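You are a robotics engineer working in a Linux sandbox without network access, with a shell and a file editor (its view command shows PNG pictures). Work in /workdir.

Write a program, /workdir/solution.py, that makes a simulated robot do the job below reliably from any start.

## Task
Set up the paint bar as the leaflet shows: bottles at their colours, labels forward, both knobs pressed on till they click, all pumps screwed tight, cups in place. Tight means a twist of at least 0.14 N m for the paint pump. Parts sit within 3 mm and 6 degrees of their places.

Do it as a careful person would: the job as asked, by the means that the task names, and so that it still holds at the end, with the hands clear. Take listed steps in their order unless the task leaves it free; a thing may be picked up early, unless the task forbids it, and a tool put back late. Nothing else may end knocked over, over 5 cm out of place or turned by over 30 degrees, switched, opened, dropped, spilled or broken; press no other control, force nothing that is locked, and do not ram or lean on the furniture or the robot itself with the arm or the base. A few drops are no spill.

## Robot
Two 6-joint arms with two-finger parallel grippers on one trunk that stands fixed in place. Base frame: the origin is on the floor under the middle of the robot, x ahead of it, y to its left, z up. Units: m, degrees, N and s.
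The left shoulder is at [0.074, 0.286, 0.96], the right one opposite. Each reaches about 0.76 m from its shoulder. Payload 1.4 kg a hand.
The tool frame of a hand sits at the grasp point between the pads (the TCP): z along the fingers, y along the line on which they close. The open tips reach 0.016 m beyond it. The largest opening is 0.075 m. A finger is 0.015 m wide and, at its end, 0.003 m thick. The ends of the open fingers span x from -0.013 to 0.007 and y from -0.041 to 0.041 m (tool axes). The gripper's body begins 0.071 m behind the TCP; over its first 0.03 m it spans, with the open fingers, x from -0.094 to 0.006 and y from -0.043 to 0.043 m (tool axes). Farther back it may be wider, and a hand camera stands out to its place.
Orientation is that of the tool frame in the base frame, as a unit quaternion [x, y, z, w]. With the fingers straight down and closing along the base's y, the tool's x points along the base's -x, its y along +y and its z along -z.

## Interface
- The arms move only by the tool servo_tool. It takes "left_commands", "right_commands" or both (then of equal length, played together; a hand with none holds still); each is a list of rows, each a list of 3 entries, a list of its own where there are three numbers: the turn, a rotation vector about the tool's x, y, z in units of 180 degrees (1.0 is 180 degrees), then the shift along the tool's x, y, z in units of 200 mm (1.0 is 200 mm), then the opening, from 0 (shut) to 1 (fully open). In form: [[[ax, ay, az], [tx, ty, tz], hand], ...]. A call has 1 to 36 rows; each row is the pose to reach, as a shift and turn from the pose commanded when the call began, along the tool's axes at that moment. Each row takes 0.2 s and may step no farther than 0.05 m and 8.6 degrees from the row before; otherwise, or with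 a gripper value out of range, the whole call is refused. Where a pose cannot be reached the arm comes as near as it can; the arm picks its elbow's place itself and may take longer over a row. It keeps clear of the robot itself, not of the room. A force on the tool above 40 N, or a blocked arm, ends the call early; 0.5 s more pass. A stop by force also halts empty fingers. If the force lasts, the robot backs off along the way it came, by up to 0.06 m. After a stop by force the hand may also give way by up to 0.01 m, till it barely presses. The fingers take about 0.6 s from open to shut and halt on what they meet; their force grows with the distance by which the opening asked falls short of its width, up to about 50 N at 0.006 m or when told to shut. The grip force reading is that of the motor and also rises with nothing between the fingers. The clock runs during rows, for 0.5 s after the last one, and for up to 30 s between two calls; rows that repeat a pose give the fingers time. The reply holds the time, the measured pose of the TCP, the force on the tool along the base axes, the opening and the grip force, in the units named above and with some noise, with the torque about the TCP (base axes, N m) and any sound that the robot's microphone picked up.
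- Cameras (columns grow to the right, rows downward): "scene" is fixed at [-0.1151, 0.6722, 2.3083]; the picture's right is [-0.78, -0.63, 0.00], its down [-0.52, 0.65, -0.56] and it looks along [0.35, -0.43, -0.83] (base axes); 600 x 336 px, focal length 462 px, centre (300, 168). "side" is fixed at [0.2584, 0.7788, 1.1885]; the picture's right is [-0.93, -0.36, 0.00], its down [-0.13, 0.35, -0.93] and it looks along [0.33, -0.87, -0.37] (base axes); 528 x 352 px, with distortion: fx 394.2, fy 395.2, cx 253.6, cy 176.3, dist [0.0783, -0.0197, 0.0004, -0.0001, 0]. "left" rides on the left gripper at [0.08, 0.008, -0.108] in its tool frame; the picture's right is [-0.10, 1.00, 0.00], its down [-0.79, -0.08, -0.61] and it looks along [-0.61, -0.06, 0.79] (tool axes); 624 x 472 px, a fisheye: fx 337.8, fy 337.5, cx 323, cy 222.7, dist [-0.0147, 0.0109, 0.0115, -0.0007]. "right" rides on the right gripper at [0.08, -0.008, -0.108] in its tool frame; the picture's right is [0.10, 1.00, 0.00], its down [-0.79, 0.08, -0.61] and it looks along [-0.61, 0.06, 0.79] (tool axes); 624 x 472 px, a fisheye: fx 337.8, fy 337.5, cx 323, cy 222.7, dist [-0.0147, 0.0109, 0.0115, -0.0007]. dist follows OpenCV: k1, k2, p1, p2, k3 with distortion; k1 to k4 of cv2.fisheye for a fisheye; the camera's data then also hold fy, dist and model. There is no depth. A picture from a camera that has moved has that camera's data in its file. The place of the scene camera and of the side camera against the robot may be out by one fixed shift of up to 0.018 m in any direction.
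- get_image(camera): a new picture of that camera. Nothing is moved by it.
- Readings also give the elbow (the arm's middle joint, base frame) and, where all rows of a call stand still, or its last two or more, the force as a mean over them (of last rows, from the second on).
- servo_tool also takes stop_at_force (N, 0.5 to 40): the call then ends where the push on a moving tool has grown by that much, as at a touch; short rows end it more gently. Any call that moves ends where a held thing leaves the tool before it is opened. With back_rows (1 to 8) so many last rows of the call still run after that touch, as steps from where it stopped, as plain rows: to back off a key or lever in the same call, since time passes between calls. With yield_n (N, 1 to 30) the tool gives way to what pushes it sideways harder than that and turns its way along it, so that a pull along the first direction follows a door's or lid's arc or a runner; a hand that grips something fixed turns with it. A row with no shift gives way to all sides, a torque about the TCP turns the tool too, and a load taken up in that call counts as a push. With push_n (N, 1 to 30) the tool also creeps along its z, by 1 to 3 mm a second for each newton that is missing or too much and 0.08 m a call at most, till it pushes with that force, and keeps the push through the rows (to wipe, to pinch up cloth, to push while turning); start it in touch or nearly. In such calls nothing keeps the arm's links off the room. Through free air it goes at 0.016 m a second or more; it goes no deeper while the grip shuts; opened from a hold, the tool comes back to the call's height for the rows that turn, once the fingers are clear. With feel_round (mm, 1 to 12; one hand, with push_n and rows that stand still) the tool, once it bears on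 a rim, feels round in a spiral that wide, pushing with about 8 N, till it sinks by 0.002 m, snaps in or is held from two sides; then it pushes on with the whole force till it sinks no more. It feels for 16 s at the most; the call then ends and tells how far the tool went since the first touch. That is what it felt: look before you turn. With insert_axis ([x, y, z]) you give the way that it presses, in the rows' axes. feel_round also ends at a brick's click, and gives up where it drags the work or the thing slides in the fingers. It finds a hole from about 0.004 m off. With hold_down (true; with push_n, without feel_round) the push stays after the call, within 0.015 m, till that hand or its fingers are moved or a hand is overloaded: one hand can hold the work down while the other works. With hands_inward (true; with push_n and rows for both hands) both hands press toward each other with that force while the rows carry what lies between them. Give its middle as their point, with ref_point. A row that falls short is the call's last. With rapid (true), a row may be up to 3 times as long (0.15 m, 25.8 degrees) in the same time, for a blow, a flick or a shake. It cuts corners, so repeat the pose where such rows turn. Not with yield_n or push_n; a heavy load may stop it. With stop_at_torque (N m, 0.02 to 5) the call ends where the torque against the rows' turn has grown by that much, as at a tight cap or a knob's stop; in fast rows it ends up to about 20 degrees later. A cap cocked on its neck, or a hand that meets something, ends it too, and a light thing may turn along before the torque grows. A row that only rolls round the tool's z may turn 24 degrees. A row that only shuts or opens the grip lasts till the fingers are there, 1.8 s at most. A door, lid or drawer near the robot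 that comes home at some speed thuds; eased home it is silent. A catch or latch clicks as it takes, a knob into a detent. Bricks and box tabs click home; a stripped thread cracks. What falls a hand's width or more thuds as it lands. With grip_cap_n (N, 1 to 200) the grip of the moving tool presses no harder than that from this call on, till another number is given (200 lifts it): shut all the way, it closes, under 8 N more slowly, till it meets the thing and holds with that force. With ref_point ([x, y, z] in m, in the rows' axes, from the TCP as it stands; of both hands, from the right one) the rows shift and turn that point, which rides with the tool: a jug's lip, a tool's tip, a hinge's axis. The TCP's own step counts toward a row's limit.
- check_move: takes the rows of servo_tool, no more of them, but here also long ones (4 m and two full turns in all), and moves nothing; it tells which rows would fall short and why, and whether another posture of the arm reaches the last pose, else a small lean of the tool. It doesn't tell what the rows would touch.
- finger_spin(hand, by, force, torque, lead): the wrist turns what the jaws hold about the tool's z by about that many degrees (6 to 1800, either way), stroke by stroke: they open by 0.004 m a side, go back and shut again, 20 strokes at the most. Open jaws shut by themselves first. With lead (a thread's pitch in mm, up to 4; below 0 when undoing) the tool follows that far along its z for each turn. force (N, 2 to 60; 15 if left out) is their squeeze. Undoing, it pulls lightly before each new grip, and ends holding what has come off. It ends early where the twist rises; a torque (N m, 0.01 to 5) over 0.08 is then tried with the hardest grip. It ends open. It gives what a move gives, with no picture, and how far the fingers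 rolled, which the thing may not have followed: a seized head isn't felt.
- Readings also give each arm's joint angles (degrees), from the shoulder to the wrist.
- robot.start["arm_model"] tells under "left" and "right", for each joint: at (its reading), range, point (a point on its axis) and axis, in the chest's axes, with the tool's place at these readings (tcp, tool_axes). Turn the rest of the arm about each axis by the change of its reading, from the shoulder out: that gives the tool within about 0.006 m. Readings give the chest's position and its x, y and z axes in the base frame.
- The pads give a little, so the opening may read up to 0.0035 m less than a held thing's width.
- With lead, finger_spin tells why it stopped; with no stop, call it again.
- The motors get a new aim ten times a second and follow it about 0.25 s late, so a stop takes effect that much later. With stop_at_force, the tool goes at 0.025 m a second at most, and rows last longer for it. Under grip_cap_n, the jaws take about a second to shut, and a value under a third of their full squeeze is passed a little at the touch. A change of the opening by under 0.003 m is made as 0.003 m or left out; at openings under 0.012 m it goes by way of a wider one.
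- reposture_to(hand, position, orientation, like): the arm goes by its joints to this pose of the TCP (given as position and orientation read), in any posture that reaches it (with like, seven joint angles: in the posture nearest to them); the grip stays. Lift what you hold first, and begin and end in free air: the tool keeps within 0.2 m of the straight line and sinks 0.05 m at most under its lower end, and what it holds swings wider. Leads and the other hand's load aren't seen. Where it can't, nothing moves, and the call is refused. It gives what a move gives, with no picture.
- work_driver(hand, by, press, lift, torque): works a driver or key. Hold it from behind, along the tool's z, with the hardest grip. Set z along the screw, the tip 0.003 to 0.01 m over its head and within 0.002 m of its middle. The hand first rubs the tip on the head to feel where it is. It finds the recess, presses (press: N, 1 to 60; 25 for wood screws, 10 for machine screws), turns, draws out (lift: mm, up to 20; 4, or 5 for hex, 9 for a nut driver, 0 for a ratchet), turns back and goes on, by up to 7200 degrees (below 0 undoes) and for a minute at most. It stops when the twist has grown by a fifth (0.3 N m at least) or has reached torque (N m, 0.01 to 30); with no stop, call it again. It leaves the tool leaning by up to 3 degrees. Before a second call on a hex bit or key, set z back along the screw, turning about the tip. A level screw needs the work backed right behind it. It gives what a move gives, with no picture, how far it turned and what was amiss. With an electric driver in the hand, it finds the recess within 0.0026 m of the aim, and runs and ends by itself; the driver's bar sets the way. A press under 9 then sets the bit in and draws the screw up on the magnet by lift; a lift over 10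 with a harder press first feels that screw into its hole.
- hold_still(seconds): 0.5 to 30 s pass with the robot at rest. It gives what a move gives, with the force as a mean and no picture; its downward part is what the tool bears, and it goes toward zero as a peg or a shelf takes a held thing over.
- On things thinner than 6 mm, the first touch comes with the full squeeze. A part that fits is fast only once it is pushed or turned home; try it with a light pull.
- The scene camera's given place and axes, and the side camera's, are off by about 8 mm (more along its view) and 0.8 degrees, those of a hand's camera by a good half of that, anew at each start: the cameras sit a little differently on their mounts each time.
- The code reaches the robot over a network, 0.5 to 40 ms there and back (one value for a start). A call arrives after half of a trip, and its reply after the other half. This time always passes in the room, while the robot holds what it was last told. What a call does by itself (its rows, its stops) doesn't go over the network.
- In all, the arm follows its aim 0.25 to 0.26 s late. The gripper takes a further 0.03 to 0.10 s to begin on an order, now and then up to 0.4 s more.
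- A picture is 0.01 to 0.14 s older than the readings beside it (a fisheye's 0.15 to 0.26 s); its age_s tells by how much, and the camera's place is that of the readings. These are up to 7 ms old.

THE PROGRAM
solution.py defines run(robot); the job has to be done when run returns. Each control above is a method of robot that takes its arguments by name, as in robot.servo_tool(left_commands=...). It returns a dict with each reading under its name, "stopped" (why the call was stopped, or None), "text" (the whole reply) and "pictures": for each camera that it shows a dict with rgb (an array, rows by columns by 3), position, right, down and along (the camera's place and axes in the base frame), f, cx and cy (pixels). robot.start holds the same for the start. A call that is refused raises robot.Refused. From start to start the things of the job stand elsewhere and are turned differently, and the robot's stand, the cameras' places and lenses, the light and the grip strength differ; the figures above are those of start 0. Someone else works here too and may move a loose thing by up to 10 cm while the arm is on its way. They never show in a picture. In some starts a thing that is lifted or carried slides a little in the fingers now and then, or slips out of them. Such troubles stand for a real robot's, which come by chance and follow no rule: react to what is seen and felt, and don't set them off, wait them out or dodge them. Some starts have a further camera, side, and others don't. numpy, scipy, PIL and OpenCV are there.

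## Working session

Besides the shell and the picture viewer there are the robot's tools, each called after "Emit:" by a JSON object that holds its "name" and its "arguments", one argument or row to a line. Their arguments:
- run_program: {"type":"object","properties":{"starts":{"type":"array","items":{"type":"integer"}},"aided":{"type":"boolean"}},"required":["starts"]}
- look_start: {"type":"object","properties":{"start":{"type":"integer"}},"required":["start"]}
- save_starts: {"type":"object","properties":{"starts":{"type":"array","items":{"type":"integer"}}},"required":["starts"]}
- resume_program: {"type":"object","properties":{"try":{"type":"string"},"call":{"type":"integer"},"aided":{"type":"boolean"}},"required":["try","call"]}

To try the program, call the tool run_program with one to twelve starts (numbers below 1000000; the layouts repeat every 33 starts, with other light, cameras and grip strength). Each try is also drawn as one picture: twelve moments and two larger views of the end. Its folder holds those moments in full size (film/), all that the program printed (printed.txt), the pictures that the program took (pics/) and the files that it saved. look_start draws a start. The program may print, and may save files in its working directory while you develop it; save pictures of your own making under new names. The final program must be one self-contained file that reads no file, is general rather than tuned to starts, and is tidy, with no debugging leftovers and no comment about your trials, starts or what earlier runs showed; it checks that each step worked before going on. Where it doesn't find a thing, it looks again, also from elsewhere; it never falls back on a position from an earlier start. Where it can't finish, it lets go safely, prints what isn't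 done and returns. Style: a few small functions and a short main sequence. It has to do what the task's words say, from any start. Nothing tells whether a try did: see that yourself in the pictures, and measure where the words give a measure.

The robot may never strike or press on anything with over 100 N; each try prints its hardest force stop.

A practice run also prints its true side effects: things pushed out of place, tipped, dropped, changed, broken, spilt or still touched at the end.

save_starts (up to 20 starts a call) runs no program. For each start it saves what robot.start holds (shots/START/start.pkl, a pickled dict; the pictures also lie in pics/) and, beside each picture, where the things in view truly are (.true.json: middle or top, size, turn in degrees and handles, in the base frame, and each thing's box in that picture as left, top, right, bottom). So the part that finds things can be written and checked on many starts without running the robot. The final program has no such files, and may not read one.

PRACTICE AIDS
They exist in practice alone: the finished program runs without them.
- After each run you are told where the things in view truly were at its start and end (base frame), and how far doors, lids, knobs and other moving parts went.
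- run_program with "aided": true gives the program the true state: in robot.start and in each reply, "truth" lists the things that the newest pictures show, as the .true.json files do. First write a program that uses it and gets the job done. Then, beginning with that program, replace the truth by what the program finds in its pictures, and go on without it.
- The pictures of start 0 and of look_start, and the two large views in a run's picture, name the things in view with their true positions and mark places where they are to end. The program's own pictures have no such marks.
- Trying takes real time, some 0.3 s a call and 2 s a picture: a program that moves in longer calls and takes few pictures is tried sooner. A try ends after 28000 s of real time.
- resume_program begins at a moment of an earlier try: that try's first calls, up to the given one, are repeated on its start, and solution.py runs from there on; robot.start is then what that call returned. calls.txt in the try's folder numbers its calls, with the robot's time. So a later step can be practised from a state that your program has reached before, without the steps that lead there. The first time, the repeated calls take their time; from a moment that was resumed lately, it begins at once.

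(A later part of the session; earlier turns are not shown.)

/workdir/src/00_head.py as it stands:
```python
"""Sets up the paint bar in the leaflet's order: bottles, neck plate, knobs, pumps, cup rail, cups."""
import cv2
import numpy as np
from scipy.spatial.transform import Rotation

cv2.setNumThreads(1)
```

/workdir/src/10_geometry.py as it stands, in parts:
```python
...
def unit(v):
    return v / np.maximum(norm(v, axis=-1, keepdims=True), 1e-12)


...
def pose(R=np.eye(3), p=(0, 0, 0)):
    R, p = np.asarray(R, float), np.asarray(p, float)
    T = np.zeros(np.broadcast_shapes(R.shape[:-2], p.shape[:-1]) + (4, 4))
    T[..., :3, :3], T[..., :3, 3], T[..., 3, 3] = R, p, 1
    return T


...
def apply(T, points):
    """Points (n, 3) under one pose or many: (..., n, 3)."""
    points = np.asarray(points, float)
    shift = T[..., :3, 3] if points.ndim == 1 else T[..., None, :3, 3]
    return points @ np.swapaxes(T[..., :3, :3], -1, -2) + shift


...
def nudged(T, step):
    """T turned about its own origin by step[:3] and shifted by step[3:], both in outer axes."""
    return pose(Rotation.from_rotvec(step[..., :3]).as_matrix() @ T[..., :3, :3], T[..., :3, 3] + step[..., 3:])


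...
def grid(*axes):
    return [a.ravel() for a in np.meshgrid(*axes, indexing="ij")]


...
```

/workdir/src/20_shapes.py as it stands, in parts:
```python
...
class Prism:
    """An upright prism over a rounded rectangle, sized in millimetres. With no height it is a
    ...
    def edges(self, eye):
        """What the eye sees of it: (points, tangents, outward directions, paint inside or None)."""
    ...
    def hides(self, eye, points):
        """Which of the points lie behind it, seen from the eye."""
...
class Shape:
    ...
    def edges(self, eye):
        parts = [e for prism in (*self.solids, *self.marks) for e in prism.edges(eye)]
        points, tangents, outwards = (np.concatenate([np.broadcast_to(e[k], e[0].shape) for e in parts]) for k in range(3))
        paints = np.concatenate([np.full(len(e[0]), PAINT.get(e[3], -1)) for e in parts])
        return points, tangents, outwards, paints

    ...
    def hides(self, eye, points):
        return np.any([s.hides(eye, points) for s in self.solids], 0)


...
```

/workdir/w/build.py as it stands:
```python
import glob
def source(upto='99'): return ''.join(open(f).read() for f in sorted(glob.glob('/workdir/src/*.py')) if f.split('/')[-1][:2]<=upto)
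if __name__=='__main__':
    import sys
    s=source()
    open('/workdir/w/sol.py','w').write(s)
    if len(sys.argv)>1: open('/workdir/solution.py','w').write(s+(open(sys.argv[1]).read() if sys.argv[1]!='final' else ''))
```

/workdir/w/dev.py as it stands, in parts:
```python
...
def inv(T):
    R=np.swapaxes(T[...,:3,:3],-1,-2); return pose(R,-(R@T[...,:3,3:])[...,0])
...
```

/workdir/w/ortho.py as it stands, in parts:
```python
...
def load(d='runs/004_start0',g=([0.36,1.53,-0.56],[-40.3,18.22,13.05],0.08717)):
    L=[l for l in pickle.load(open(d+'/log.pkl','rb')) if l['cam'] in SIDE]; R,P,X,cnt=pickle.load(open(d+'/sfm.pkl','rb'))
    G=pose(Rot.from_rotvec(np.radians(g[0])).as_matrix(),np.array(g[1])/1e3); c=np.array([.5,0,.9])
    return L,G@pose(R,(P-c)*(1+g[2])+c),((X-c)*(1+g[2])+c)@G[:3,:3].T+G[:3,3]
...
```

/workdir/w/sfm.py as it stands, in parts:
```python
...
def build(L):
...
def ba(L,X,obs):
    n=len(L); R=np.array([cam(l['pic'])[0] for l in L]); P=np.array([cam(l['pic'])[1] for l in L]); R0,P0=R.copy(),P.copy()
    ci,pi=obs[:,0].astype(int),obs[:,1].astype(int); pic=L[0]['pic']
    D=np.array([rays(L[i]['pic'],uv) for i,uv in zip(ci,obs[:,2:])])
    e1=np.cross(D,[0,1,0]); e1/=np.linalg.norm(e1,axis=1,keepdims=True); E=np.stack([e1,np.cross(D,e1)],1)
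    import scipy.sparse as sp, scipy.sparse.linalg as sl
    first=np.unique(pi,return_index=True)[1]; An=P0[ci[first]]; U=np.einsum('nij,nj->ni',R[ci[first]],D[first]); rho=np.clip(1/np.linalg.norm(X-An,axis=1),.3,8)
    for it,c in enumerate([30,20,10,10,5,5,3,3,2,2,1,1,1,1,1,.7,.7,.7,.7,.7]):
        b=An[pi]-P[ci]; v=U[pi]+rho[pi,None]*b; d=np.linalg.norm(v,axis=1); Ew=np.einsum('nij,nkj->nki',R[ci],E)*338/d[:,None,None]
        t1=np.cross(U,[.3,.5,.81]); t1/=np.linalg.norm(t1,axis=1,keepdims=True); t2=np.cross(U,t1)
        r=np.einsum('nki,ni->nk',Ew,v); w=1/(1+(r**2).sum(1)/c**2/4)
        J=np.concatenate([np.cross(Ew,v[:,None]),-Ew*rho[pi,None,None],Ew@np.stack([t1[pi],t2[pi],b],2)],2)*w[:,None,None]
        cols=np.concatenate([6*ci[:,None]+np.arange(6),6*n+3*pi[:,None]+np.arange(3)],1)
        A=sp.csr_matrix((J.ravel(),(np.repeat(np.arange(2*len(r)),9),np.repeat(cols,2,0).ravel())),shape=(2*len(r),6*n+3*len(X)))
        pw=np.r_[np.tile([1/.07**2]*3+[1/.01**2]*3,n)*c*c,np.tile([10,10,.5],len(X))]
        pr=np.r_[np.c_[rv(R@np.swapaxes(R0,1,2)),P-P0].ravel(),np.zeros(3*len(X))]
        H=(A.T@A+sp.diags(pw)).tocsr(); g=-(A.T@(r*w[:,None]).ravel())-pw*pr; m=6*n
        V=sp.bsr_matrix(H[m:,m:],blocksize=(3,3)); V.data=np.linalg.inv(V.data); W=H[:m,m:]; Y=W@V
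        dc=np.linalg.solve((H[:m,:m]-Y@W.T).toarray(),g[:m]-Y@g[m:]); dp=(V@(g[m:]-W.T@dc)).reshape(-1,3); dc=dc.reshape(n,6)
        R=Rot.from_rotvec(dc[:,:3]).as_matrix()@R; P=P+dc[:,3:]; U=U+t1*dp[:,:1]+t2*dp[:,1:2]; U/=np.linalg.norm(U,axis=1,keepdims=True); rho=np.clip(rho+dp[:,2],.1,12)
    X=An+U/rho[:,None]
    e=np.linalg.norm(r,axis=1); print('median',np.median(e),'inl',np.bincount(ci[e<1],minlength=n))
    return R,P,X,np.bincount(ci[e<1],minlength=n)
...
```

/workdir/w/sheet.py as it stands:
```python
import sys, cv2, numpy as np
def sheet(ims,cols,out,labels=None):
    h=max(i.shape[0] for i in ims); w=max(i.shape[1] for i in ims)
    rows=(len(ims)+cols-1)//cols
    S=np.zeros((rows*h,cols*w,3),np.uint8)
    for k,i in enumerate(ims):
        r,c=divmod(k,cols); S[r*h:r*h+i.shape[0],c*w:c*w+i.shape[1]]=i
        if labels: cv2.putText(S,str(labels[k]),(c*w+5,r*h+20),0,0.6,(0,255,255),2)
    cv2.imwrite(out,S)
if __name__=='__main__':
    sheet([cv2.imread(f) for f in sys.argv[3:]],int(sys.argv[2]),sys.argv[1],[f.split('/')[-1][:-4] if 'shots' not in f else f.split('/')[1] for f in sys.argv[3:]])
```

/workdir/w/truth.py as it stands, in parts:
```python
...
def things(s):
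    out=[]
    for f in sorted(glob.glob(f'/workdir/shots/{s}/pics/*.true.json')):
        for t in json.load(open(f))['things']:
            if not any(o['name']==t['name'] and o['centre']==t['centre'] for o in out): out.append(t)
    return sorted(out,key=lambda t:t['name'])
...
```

View /workdir/w/a.png

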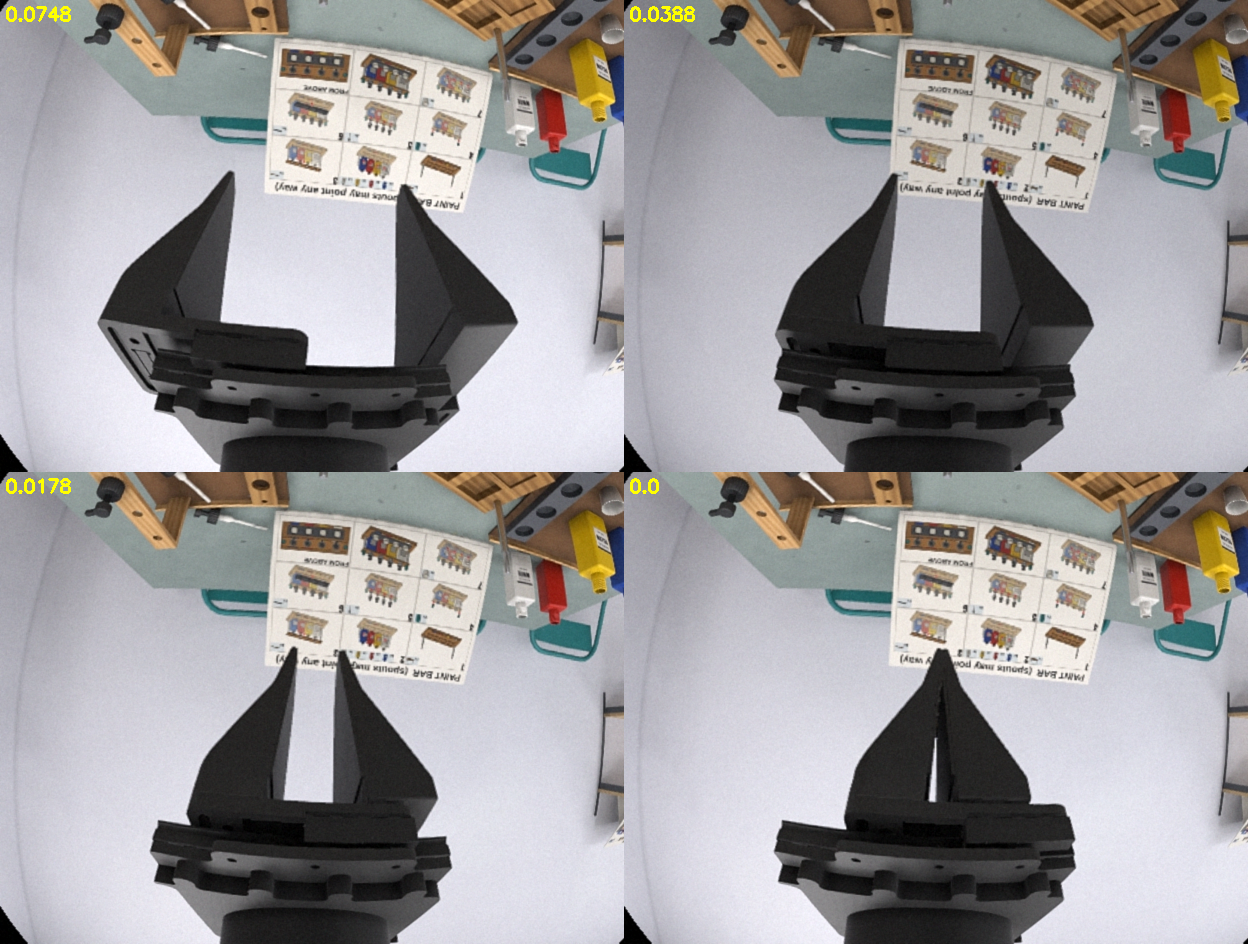

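```bash
cd /workdir; cat > src/15_paints.py <<'E'
# ---------------------------------------------------------------- colours

# Mean and spread of each paint against the table top: red over green, blue over green, brightness (as logs).
PAINTS = {
    "table": ((0.0, 0.0, -0.1), (0.03, 0.03, 0.22)),
    "tray": ((0.33, -0.23, -0.5), (0.05, 0.05, 0.2)),
    "oak": ((0.33, -0.38, -0.35), (0.06, 0.08, 0.3)),
    "pine": ((0.3, -0.32, -0.1), (0.06, 0.08, 0.28)),
    "slate": ((0.06, 0.06, -0.6), (0.04, 0.04, 0.3)),
    "cup": ((0.11, -0.02, -0.25), (0.05, 0.04, 0.25)),
    "teal": ((-0.55, 0.0, -0.6), (0.2, 0.07, 0.3)),
    "black": ((0.07, 0.03, -1.1), (0.05, 0.05, 0.35)),
    "white": ((0.08, 0.01, 0.15), (0.04, 0.04, 0.25)),
    "yellow": ((0.25, -1.4, -0.4), (0.08, 0.3, 0.35)),
    "red": ((1.05, -0.1, -0.75), (0.22, 0.1, 0.3)),
    "blue": ((-0.3, 0.66, -0.65), (0.15, 0.15, 0.3)),
    "steel": ((0.2, -0.13, -0.47), (0.08, 0.08, 0.3)),
}
PAINT = {name: k for k, name in enumerate(PAINTS)}
PAINT_MEAN, PAINT_SPREAD = np.array(list(PAINTS.values()), np.float32).swapaxes(0, 1)


def tint(rgb, table):
    c = np.log((rgb / table + 0.1) / 1.1)
    return np.stack([c[..., 0] - c[..., 1], c[..., 2] - c[..., 1], c.mean(-1)], -1)


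def strangeness(tints, paint):
    return (((tints - PAINT_MEAN[paint]) / PAINT_SPREAD[paint]) ** 2).sum(-1)


E
cat > src/30_views.py <<'E'
# ---------------------------------------------------------------- pictures

def hand_parts(width):
    """The corners of the hand's convex parts in the tool frame: three for each finger, then the body."""
    slices = ((0.016, -0.002, 0.003), (-0.010, -0.026, 0.007), (-0.035, -0.050, 0.017), (-0.058, -0.094, 0.024))
    rings = [[(x, y, z) for x in (back, 0.007) for y in (width / 2, width / 2 + thick)] for z, back, thick in slices]
    parts = [np.array(a + b) * [1, way, 1] for way in (1, -1) for a, b in zip(rings, rings[1:])]
    return parts + [np.stack(grid((-0.094, 0.006), (-0.048, 0, 0.048), (-0.057, -0.09, -0.13)), 1)]


class View:
    """A picture of a hand camera, with the camera's pose and a mask of what its own hand leaves free."""

    def __init__(self, picture, width, mount):
        self.rgb, self.dist = np.ascontiguousarray(picture["rgb"]), picture["dist"]
        self.focal, self.middle = np.array([picture["f"], picture["fy"]]), np.array([picture["cx"], picture["cy"]])
        self.camera, self.table = np.eye(4), np.full(3, 140.0)
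        self.free = np.zeros(self.rgb.shape[:2], np.uint8)
        self.free[3:-3, 3:-3] = 1
        for part in hand_parts(width) if mount is not None else ():
            corners = apply(inv(mount), part)
            outline = cv2.convexHull(self.project((corners + corners[:, None]).reshape(-1, 3)).astype(np.int32))
            cv2.fillConvexPoly(self.free, outline, 0)
            cv2.polylines(self.free, [outline], True, 0, 7)

    def project(self, points):
        radius = np.hypot(points[..., 0], points[..., 1]) + 1e-9
        angle = np.minimum(np.arctan2(radius, points[..., 2]), 1.4)
        stretch = angle * np.polyval([*self.dist[::-1], 1], angle * angle) / radius
        return self.middle + self.focal * points[..., :2] * stretch[..., None]

    def pixels(self, points):
        return self.project(apply(inv(self.camera), points))

    def index(self, pixels):
        height, width = self.free.shape
        return np.clip(pixels[..., 1] + 0.5, 0, height - 1).astype(int), np.clip(pixels[..., 0] + 0.5, 0, width - 1).astype(int)

    def shows(self, pixels):
        return self.free[self.index(pixels)] > 0

    def colours(self, pixels):
        flat = pixels.reshape(len(pixels), -1, 2).astype(np.float32)
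        found = cv2.remap(self.rgb, flat, None, cv2.INTER_LINEAR, borderMode=cv2.BORDER_REPLICATE)
        return found.reshape(pixels.shape[:-1] + (3,)).astype(np.float32)

    def edges_near(self, pixels, normals, paints, reach):
        """The best edges across each normal: their offsets in pixels, and their merits from 0 to 1."""
        steps = np.arange(-reach - 3, reach + 4)
        line = pixels[:, None] + steps[:, None] * normals[:, None]
        sideways = np.array([-2.0, -1, 0, 1, 2])[:, None, None] * (normals[:, ::-1] * [1, -1])[:, None, None]
        colours = self.colours(line[:, None] + sideways).mean(1)
        change = norm(colours[:, 2:] - colours[:, :-2], axis=-1)
        before, here, after = change[:, 1:-3], change[:, 2:-2], change[:, 3:-1]
        inner, outer = tint(colours[:, 1:-5], self.table), tint(colours[:, 5:-1], self.table)
        contrast = np.minimum(norm((inner - outer) * [2, 2, 1], axis=-1), 2.5 * here / (colours[:, 3:-3].mean(-1) + 25))
        merits = contrast ** 2 / (contrast ** 2 + 0.15 ** 2) * (here >= before) * (here > after) * self.shows(line[:, 3:-3])
        inside = np.minimum(strangeness(inner, paints[:, None]), strangeness(tint(colours[:, :-6], self.table), paints[:, None]))
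        alike = np.exp(-norm((inner - outer)[..., :2], axis=-1) / 0.08)
        merits *= np.where(paints[:, None] < 0, 0.7, (1 - 0.5 * alike) / (1 + (inside / 14) ** 2))
        offsets = steps[3:-3] + np.clip((before - after) / (2 * (before + after - 2 * here) - 1e-6), -0.5, 0.5)
        best = np.argsort(-merits, 1)[:, :2 + reach // 4]
        return np.take_along_axis(offsets, best, 1), np.take_along_axis(merits, best, 1)

    def outline(self, shape, T, others=()):
        """The shape's visible edge points: pixels, normals, paints, and the shift along the normals for a nudge."""
        eye = self.camera[:3, 3]
        own_eye = apply(inv(T), eye)
        points, tangents, outwards, paints = shape.edges(own_eye)
        placed = apply(T, points)
        pixels = self.pixels(placed)
        seen = self.shows(pixels)
        seen[seen] = ~shape.hides(own_eye, points[seen])
        for other, place in others:
            seen[seen] = ~other.hides(apply(inv(place), eye), apply(inv(place), placed[seen]))
        placed, pixels = placed[seen], pixels[seen]
        slopes = (self.pixels(placed[:, None] + 1e-5 * np.eye(3)) - pixels[:, None]) / 1e-5
        along, out = (np.einsum("ni,nij->nj", v[seen] @ T[:3, :3].T, slopes) for v in (tangents, outwards))
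        normals = unit(along)[:, ::-1] * [1, -1]
        normals *= np.where((normals * out).sum(1) < 0, -1, 1)[:, None]
        shifts = np.einsum("nij,nj->ni", slopes, normals)
        return pixels, normals, paints[seen], np.c_[np.cross(placed - T[:3, 3], shifts), shifts]


Fit = namedtuple("Fit", "pose information support count")


def best_step(offsets, merits, slopes, start, root, blur):
    """From many first guesses, the step (in units of the doubt) that lays the outline on most edges."""
    slopes, tries = slopes @ root, 40 if blur > 1 else 1
    steps = start + np.random.default_rng(0).normal(size=(tries, 6)) * np.linspace(0, 1.5, tries)[:, None]
    pairs = (slopes[:, :, None] * slopes[:, None]).reshape(-1, 36)
    for width in np.geomspace(blur, 0.7, 9):
        near = merits * np.exp(-0.5 * ((offsets - ((steps - start) @ slopes.T)[..., None]) / width) ** 2)
        total = near.sum(-1) + 1e-9
        weights = np.minimum(total, 1) / (2 * width ** 2)
        aims = (near * offsets).sum(-1) / total + slopes @ start
        steps = np.linalg.solve((weights @ pairs).reshape(-1, 6, 6) + np.eye(6), ((weights * aims) @ slopes)[..., None])[..., 0]
    best = np.argmax(near.max(-1).sum(1) - 0.5 * (steps ** 2).sum(1))
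    return steps[best], near[best].max(-1)


def fit(view, shape, guess, doubt, others=()):
    """Lays the shape's outline on the picture's edges, near a guess of the given covariance."""
    values, vectors = np.linalg.eigh(doubt)
    root, step, reach = vectors * np.sqrt(np.maximum(values, 0)), np.zeros(6), 60
    while True:
        pixels, normals, paints, slopes = view.outline(shape, nudged(guess, root @ step), others)
        if len(pixels) < 8:
            return Fit(guess, np.zeros((6, 6)), 0.0, 0)
        reach = int(np.clip(3 * np.percentile(norm(slopes @ root, axis=1), 80), 3, max(reach // 2, 3)))
        offsets, merits = view.edges_near(pixels, normals, paints, reach)
        step, hits = best_step(offsets, merits, slopes, step, root, max(reach / 4, 1))
        if reach == 3:
            return Fit(nudged(guess, root @ step), slopes.T * hits @ slopes, hits.mean(), len(hits))


E
sed -i 's/^import cv2$/from collections import namedtuple\n\nimport cv2/' src/00_head.py
cat > w/vis.py <<'E'
import sys,pickle,os
os.environ.setdefault('OMP_NUM_THREADS','1')
sys.path.insert(0,'/workdir/w')
import build; exec(build.source())
from sheet import sheet
np.set_printoptions(suppress=True,linewidth=170,precision=2)
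def picpose(p): return pose(np.array([p['right'],p['down'],p['along']]).T,p['position'])
def toolpose(r,s): return pose(Rotation.from_quat(r[s+'_orientation']).as_matrix(),r[s+'_position'])
def draw(view,items,scale=2,others=(),im=None):
    if im is None: im=cv2.resize(view.rgb[...,::-1],None,fx=scale,fy=scale,interpolation=cv2.INTER_CUBIC)
    for shape,T,col in items:
        px,n,pa,_=view.outline(shape,T,[o for o in others if o[1] is not T])
        for p,d in zip(px,n):
            t=d[::-1]*[1,-1]*1.2; a,b=(((p+k*t+0.5)*scale-0.5)*16 for k in(1,-1))
            cv2.line(im,tuple(a.astype(int).tolist()),tuple(b.astype(int).tolist()),col,1,cv2.LINE_AA,4)
    return im
def tablecolour(rgb):
    x=rgb.reshape(-1,3)[::7].astype(float)+1; c=np.log(x); a=c[:,0]-c[:,1]; b=c[:,2]-c[:,1]
    g=np.log(rgb[395:465,260:360].reshape(-1,3).mean(0)+1); a0,b0=g[0]-g[1],g[2]-g[1]
    m=(abs(a-a0+0.11)<0.06)&(abs(b-b0+0.03)<0.08)&(x[:,1]>70)
    return np.median(x[m],0)
def truepose(t):
    n=t['name']; y=rad(t['yaw']); c=t['centre']
    if 'base' in n: return BASE,at(c[0],c[1],0.74,y)
    if 'bottle' in n and t['tilt']==0: return BOTTLES[n.split()[0]],at(c[0],c[1],c[2]-0.068,y)
    if 'rail' in n: return RAIL,at(c[0],c[1],c[2]-0.008,y)
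    if 'plate' in n: return PLATE,at(c[0],c[1],c[2]-0.004,y)
    if 'cup' in n: return CUP,at(c[0],c[1],c[2]-0.016,y)
E
cat > w/t1.py <<'E'
from vis import *
import time,truth
L,C=pickle.load(open('/workdir/w/cams0.pkl','rb'))
print(len(L),type(C),np.shape(C))
print(L[3].keys(),L[3]['pic'].keys())
E
cd w; python t1.py; cat ortho.py | head -20
```

```text
35 <class 'numpy.ndarray'> (35, 4, 4)
dict_keys(['tag', 'cam', 'pic', 'truth', 'r']) dict_keys(['position', 'right', 'down', 'along', 'f', 'cx', 'cy', 'fy', 'dist', 'model', 'age_s', 'rgb'])
import sys; sys.path.insert(0,'/workdir/w')
from sheet import *; import pickle
from dev import *; from camfit import proj,cam
def load(d='runs/004_start0',g=([0.36,1.53,-0.56],[-40.3,18.22,13.05],0.08717)):
    L=[l for l in pickle.load(open(d+'/log.pkl','rb')) if l['cam'] in SIDE]; R,P,X,cnt=pickle.load(open(d+'/sfm.pkl','rb'))
    G=pose(Rot.from_rotvec(np.radians(g[0])).as_matrix(),np.array(g[1])/1e3); c=np.array([.5,0,.9])
    return L,G@pose(R,(P-c)*(1+g[2])+c),((X-c)*(1+g[2])+c)@G[:3,:3].T+G[:3,3]
def plane(pic,C,T,ra,rb,px=0.0004,grid=0.01,gamma=0.8):
    u,v=np.meshgrid(np.arange(*ra,px),np.arange(rb[1],rb[0],-px)); X=np.stack([u,v,0*u],-1)
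    uv=proj(pic,C[:3,:3],C[:3,3],X@T[:3,:3].T+T[:3,3]).astype(np.float32)
    im=cv2.remap(pic['rgb'][...,::-1].copy(),uv[...,0],uv[...,1],cv2.INTER_CUBIC); im=(255*(im/255.)**gamma).astype(np.uint8)
    for i in range(-100,100):
        k=i*grid; x=int(round((k-ra[0])/px)); y=int(round((rb[1]-k)/px))
        if 0<=x<im.shape[1]:
            for j in range(-100,100):
                yy=int(round((rb[1]-j*grid)/px))
                if 0<=yy<im.shape[0]: im[yy:yy+2,x:x+2]=(0,255,0)
        if i%2==0: cv2.putText(im,'%d'%round(k*1e3),(x-10,12),0,0.4,(255,0,0)); cv2.putText(im,'%d'%round(k*1e3),(0,y+3),0,0.4,(255,0,0))
    return im
if __name__=='__main__':
```

```bash
cd /workdir/w; cat > t1.py <<'E'
from vis import *
import time,truth
L,C=pickle.load(open('/workdir/w/cams0.pkl','rb'))
items=[x for x in map(truepose,truth.things(0)) if x]
B=[T for s,T in items if s is BASE][0]
ims=[];lab=[]
for i,l in enumerate(L):
    s=l['cam']; v=View(l['pic'],l['r'][s+'_width'],inv(toolpose(l['r'],s))@picpose(l['pic'])); v.camera=C[i]; v.table=tablecolour(v.rgb)
    t=time.time(); f=fit(v,BASE,B,np.diag([0.015]*3+[0.005]*3)**2,[x for x in items if x[0] is not BASE]); t=time.time()-t
    g=gap(B,f.pose); print(i,s,f.count,'%.2f'%f.support,deg(g[:3]),g[3:]*1e3,'%.2fs'%t,v.table)
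    if i in map(int,sys.argv[1:]):
        im=draw(v,[(BASE,f.pose,(0,255,0))]); ims.append(im[:760]); lab.append(i)
sheet(ims,1,'a.png',lab)
E
python t1.py 3 22
```

```text
0 left 390 0.54 [-0.28  0.14 -0.39] [-0.22 -1.17  0.6 ] 0.05s [128. 140. 143.]
1 left 296 0.58 [-0.3   0.03 -0.16] [-0.52 -1.92  0.18] 0.04s [143. 156. 159.]
2 left 278 0.56 [-0.31  0.02 -0.31] [ 0.45 -1.39 -0.39] 0.04s [135. 148. 151.]
3 left 320 0.61 [-0.45 -0.01 -0.22] [-0.2  -0.86 -0.56] 0.04s [130. 143. 146.]
4 left 325 0.56 [-0.57  0.04  0.01] [-1.68 -1.54 -0.81] 0.05s [144. 157. 160.]
5 left 354 0.55 [-0.52 -0.15  0.02] [-1.51 -0.51 -0.17] 0.05s [137. 149. 152.]
6 left 363 0.54 [ 0.08 -0.49 -0.08] [-0.95  0.12  0.35] 0.05s [129. 142. 145.]
7 left 233 0.61 [0.12 0.25 0.01] [-0.58 -0.27  0.9 ] 0.03s [125. 137. 140.]
8 left 316 0.56 [-0.09  0.2   0.09] [-1.07  0.11  1.28] 0.03s [126. 138. 141.]
9 left 265 0.59 [-0.34  0.14 -0.31] [ 0.19 -1.01 -0.12] 0.03s [135. 148. 151.]
10 left 351 0.59 [ 0.22 -0.21  0.05] [-1.01  0.14  1.45] 0.04s [137. 150. 153.]
11 left 383 0.52 [-0.22  0.24 -0.13] [-1.5   0.16  1.7 ] 0.04s [139. 152. 156.]
12 left 385 0.51 [0.09 0.22 0.21] [-2.25 -0.31  2.08] 0.04s [139. 153. 156.]
13 left 326 0.60 [-0.02  0.39  0.11] [-2.14 -0.95  2.23] 0.05s [135. 149. 152.]
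14 left 244 0.56 [-0.14  0.29  0.16] [-2.45  0.37  2.22] 0.03s [143. 156. 160.]
15 left 348 0.50 [-0.23  0.29 -0.17] [-1.69  0.14  1.62] 0.04s [164. 180. 184.]
16 left 361 0.55 [-0.32  0.1  -0.25] [-0.41 -1.55  0.2 ] 0.05s [134. 147. 149.]
17 right 382 0.55 [0.21 0.03 0.08] [-1.    1.2   0.53] 0.05s [140. 151. 149.]
18 right 416 0.54 [0.06 0.21 0.35] [-1.62 -0.38  1.67] 0.06s [129. 140. 137.]
19 right 286 0.63 [ 0.25 -0.17  0.16] [-0.77  0.36  0.92] 0.03s [146. 156. 154.]
20 right 295 0.59 [-0.13 -0.23  0.11] [-0.67  0.11  0.55] 0.04s [134. 143. 141.]
21 right 385 0.53 [0.29 0.06 0.17] [-1.35 -0.21  1.32] 0.05s [134. 144. 142.]
22 right 334 0.49 [ 0.15  0.03 -0.05] [-1.6  -0.07  1.63] 0.04s [135. 145. 143.]
23 right 286 0.57 [0.21 0.03 0.02] [-0.99 -0.07  1.33] 0.03s [131. 141. 138.]
24 right 360 0.61 [0.52 0.03 0.11] [-0.69  0.29  0.16] 0.04s [145. 157. 154.]
25 right 387 0.57 [0.44 0.37 0.14] [-1.03  0.14  0.89] 0.04s [138. 148. 146.]
26 right 320 0.55 [-0.11 -0.28 -0.05] [-1.16  0.2   0.31] 0.04s [139. 150. 147.]
27 right 264 0.58 [ 0.31 -0.18 -0.07] [-0.67  0.01  0.19] 0.03s [144. 155. 152.]
28 right 334 0.53 [-0.11  0.32 -0.09] [-1.61  0.48  1.73] 0.04s [135. 145. 143.]
29 right 388 0.53 [-0.04  0.27 -0.  ] [-1.7   0.54  1.83] 0.06s [138. 149. 146.]
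30 right 360 0.56 [ 0.2  -0.36 -0.  ] [-1.    0.03  1.31] 0.04s [145. 155. 153.]
31 right 382 0.61 [ 0.51 -0.18 -0.1 ] [-1.32 -0.04  0.99] 0.04s [140. 149. 147.]
32 right 291 0.52 [0.33 0.   0.17] [-0.36  1.79  0.02] 0.05s [122. 133. 131.]
33 right 336 0.53 [0.18 0.34 0.24] [-1.16  0.04  1.46] 0.05s [122. 132. 129.]
34 right 273 0.50 [-0.09  0.04  0.19] [-1.5   0.23  1.53] 0.03s [147. 158. 155.]
```

View /workdir/w/a.png

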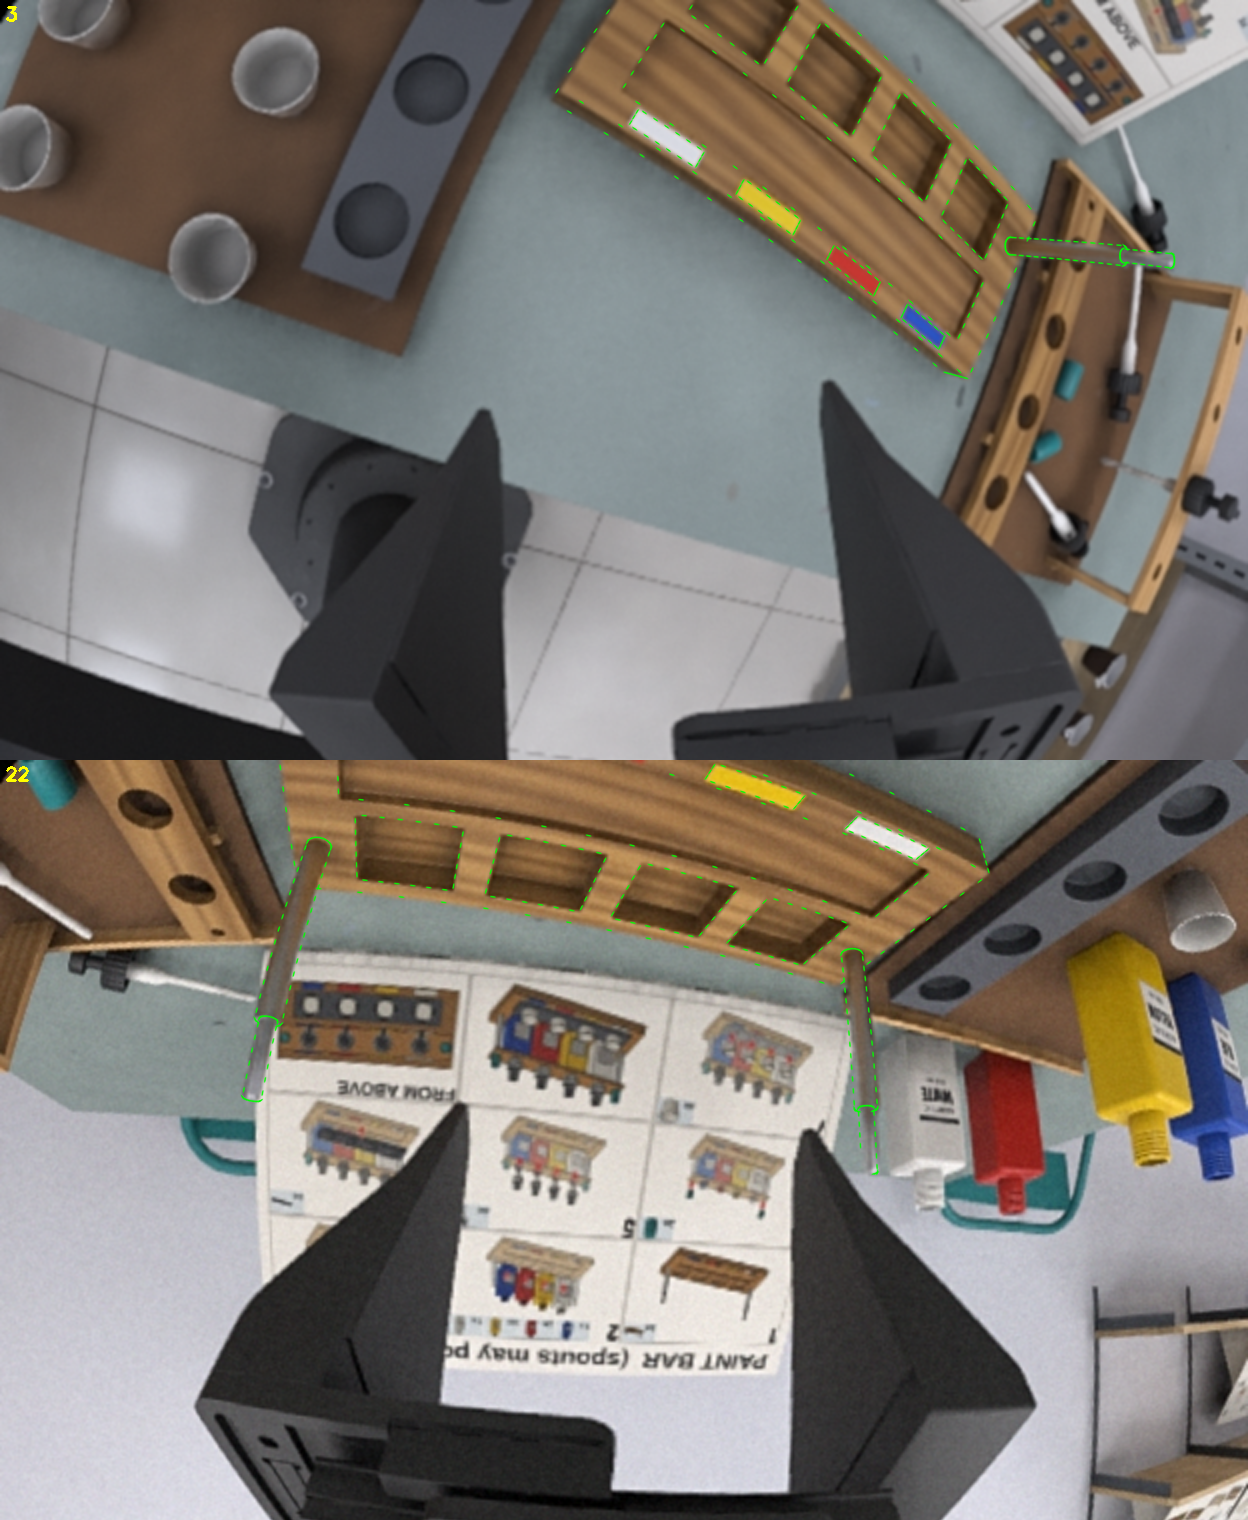

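```bash
cd /workdir/w; cat >> vis.py <<'E'
def skew(v): return np.cross(np.eye(3),v)
def camdoubt(v,T,a=0.05,d=0.012):
    G=np.eye(6); G[3:,:3]=-skew(T[:3,3]-v.camera[:3,3]); return G@np.diag([a]*3+[d]*3)**2@G.T+np.diag([0.01]*3+[0.002]*3)**2
def mkview(l):
    s=l['cam']; v=View(l['pic'],l['r'][s+'_width'],inv(toolpose(l['r'],s))@picpose(l['pic'])); v.camera=picpose(l['pic']); v.table=tablecolour(v.rgb); return v
def refine(make,p0,obs,fixed=(),it=4,sig=2.0,prior=None):
    """obs: list of [view,T,others]; shape parameters (mm) with every view's pose free"""
    names=[k for k in p0 if k not in fixed]; p=dict(p0)
    for _ in range(it):
        S=make(**p); A=np.eye(len(names))/sig**2; b=np.array([p0[k]-p[k] for k in names])/sig**2; rs=[]
        Ss=[make(**{**p,k:p[k]+1e-3}) for k in names]
        for o in obs:
            v,T,oth=o; D=np.diag(prior or [0.01]*3+[0.002]*3)**2; f=fit(v,S,T,D,oth); o[1]=T=f.pose
            px,n,pa,J=v.outline(S,T,oth)
            if len(px)<20: continue
            off,m=v.edges_near(px,n,pa,3); w=m*np.exp(-off**2/2/0.9**2); k=w.argmax(1); r=off[np.arange(len(k)),k]; w=w.max(1)
            Q=[]
            for S2 in Ss:
                p2=v.outline(S2,T,oth)[0]
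                if len(p2)!=len(px): break
                Q.append(((p2-px)*n).sum(1)/1e-3)
            else:
                Q=np.array(Q).T; N=np.linalg.inv(J.T*w@J+np.linalg.inv(D)); Qp=Q-J@N@(J.T*w@Q); A+=Q.T*w@Qp; b+=Qp.T@(w*r); rs.append((w@r**2,w.sum(),len(w)))
        d=np.linalg.solve(A,b)
        for k,x in zip(names,d): p[k]+=x
    rs=np.sum(rs,0); print('rms %.2f support %.2f'%(np.sqrt(rs[0]/rs[1]),rs[1]/rs[2]),' '.join('%s=%.2f(%.2f)'%(k,p[k],e) for k,e in zip(names,np.sqrt(np.diag(np.linalg.inv(A))))))
    return p
E
cat > t1.py <<'E'
from vis import *
import time,truth
obs=[]
for st in (0,13,2):
    L=[l for l in pickle.load(open(f'/workdir/runs/004_start{st}/log.pkl','rb')) if l['cam'] in SIDES]
    items=[x for x in map(truepose,truth.things(st)) if x]
    B=[T for s,T in items if s is BASE][0]; sup=[]
    for i,l in enumerate(L):
        v=mkview(l); f=fit(v,BASE,B,camdoubt(v,B)); sup.append(f.support)
        v.camera=B@inv(f.pose)@v.camera
        if f.support>0.45: obs.append([v,B,[x for x in items if x[0] is not BASE]])
    print(st,np.array(sup))
def make(L,W,H,pk,pkw,pitch,by,rl,rw,fy,sl,sw,sy,px,py,pd,pz,qd,qz,z0):
    X=np.array([-1.5,-.5,.5,1.5])*pitch
    return Shape([Prism("oak", L, W, z0, H, crisp=True)]+[rod("steel", w, a, b, x, py) for x in (-px,px) for w,a,b in ((pd,H,pz),(qd,pz,qz))],
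    [Prism(None, pk, pkw, H, H, x, by) for x in X]+[Prism(None, rl, rw, H, H, 0, fy)]+[Prism(c, sl, sw, H, H, x, sy) for c, x in zip(COLOURS, X)])
p=refine(make,dict(L=312,W=134,H=23,pk=49.4,pkw=49.4,pitch=66,by=31,rl=262,rw=48,fy=-28,sl=40,sw=10,sy=-59.5,px=142,py=31,pd=12,pz=117,qd=8,qz=151,z0=0),obs[::2],fixed=('L','z0'))
E
time python t1.py
```

```text
0 [0.54 0.58 0.56 0.61 0.55 0.55 0.54 0.61 0.56 0.59 0.59 0.52 0.51 0.6  0.56 0.5  0.55 0.55 0.54 0.64 0.59 0.53 0.49 0.57 0.61 0.57 0.55 0.58 0.43 0.53 0.56 0.61 0.52
 0.53 0.25]
13 [0.54 0.56 0.54 0.56 0.58 0.46 0.58 0.56 0.57 0.56 0.54 0.5  0.63 0.58 0.58 0.59 0.52 0.45 0.49 0.48 0.5  0.47 0.57 0.54 0.55 0.51 0.47 0.57 0.54 0.49 0.47 0.48]
2 [0.56 0.54 0.54 0.58 0.57 0.54 0.56 0.25 0.57 0.55 0.52 0.51 0.56 0.57 0.55 0.57 0.53 0.55 0.55 0.58 0.62 0.59 0.57 0.62 0.6  0.49 0.57 0.62 0.61 0.5  0.54]
rms 0.34 support 0.61 W=133.69(0.11) H=21.72(0.13) pk=49.38(0.07) pkw=49.34(0.08) pitch=66.07(0.03) by=30.98(0.06) rl=262.14(0.18) rw=48.74(0.13) fy=-27.47(0.08) sl=40.16(0.09) sw=10.46(0.06) sy=-58.89(0.06) px=143.11(0.06) py=30.96(0.07) pd=11.47(0.05) pz=115.27(0.17) qd=7.63(0.08) qz=148.54(0.17)
real	0m25.327s
user	0m24.749s
sys	0m0.363s
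```

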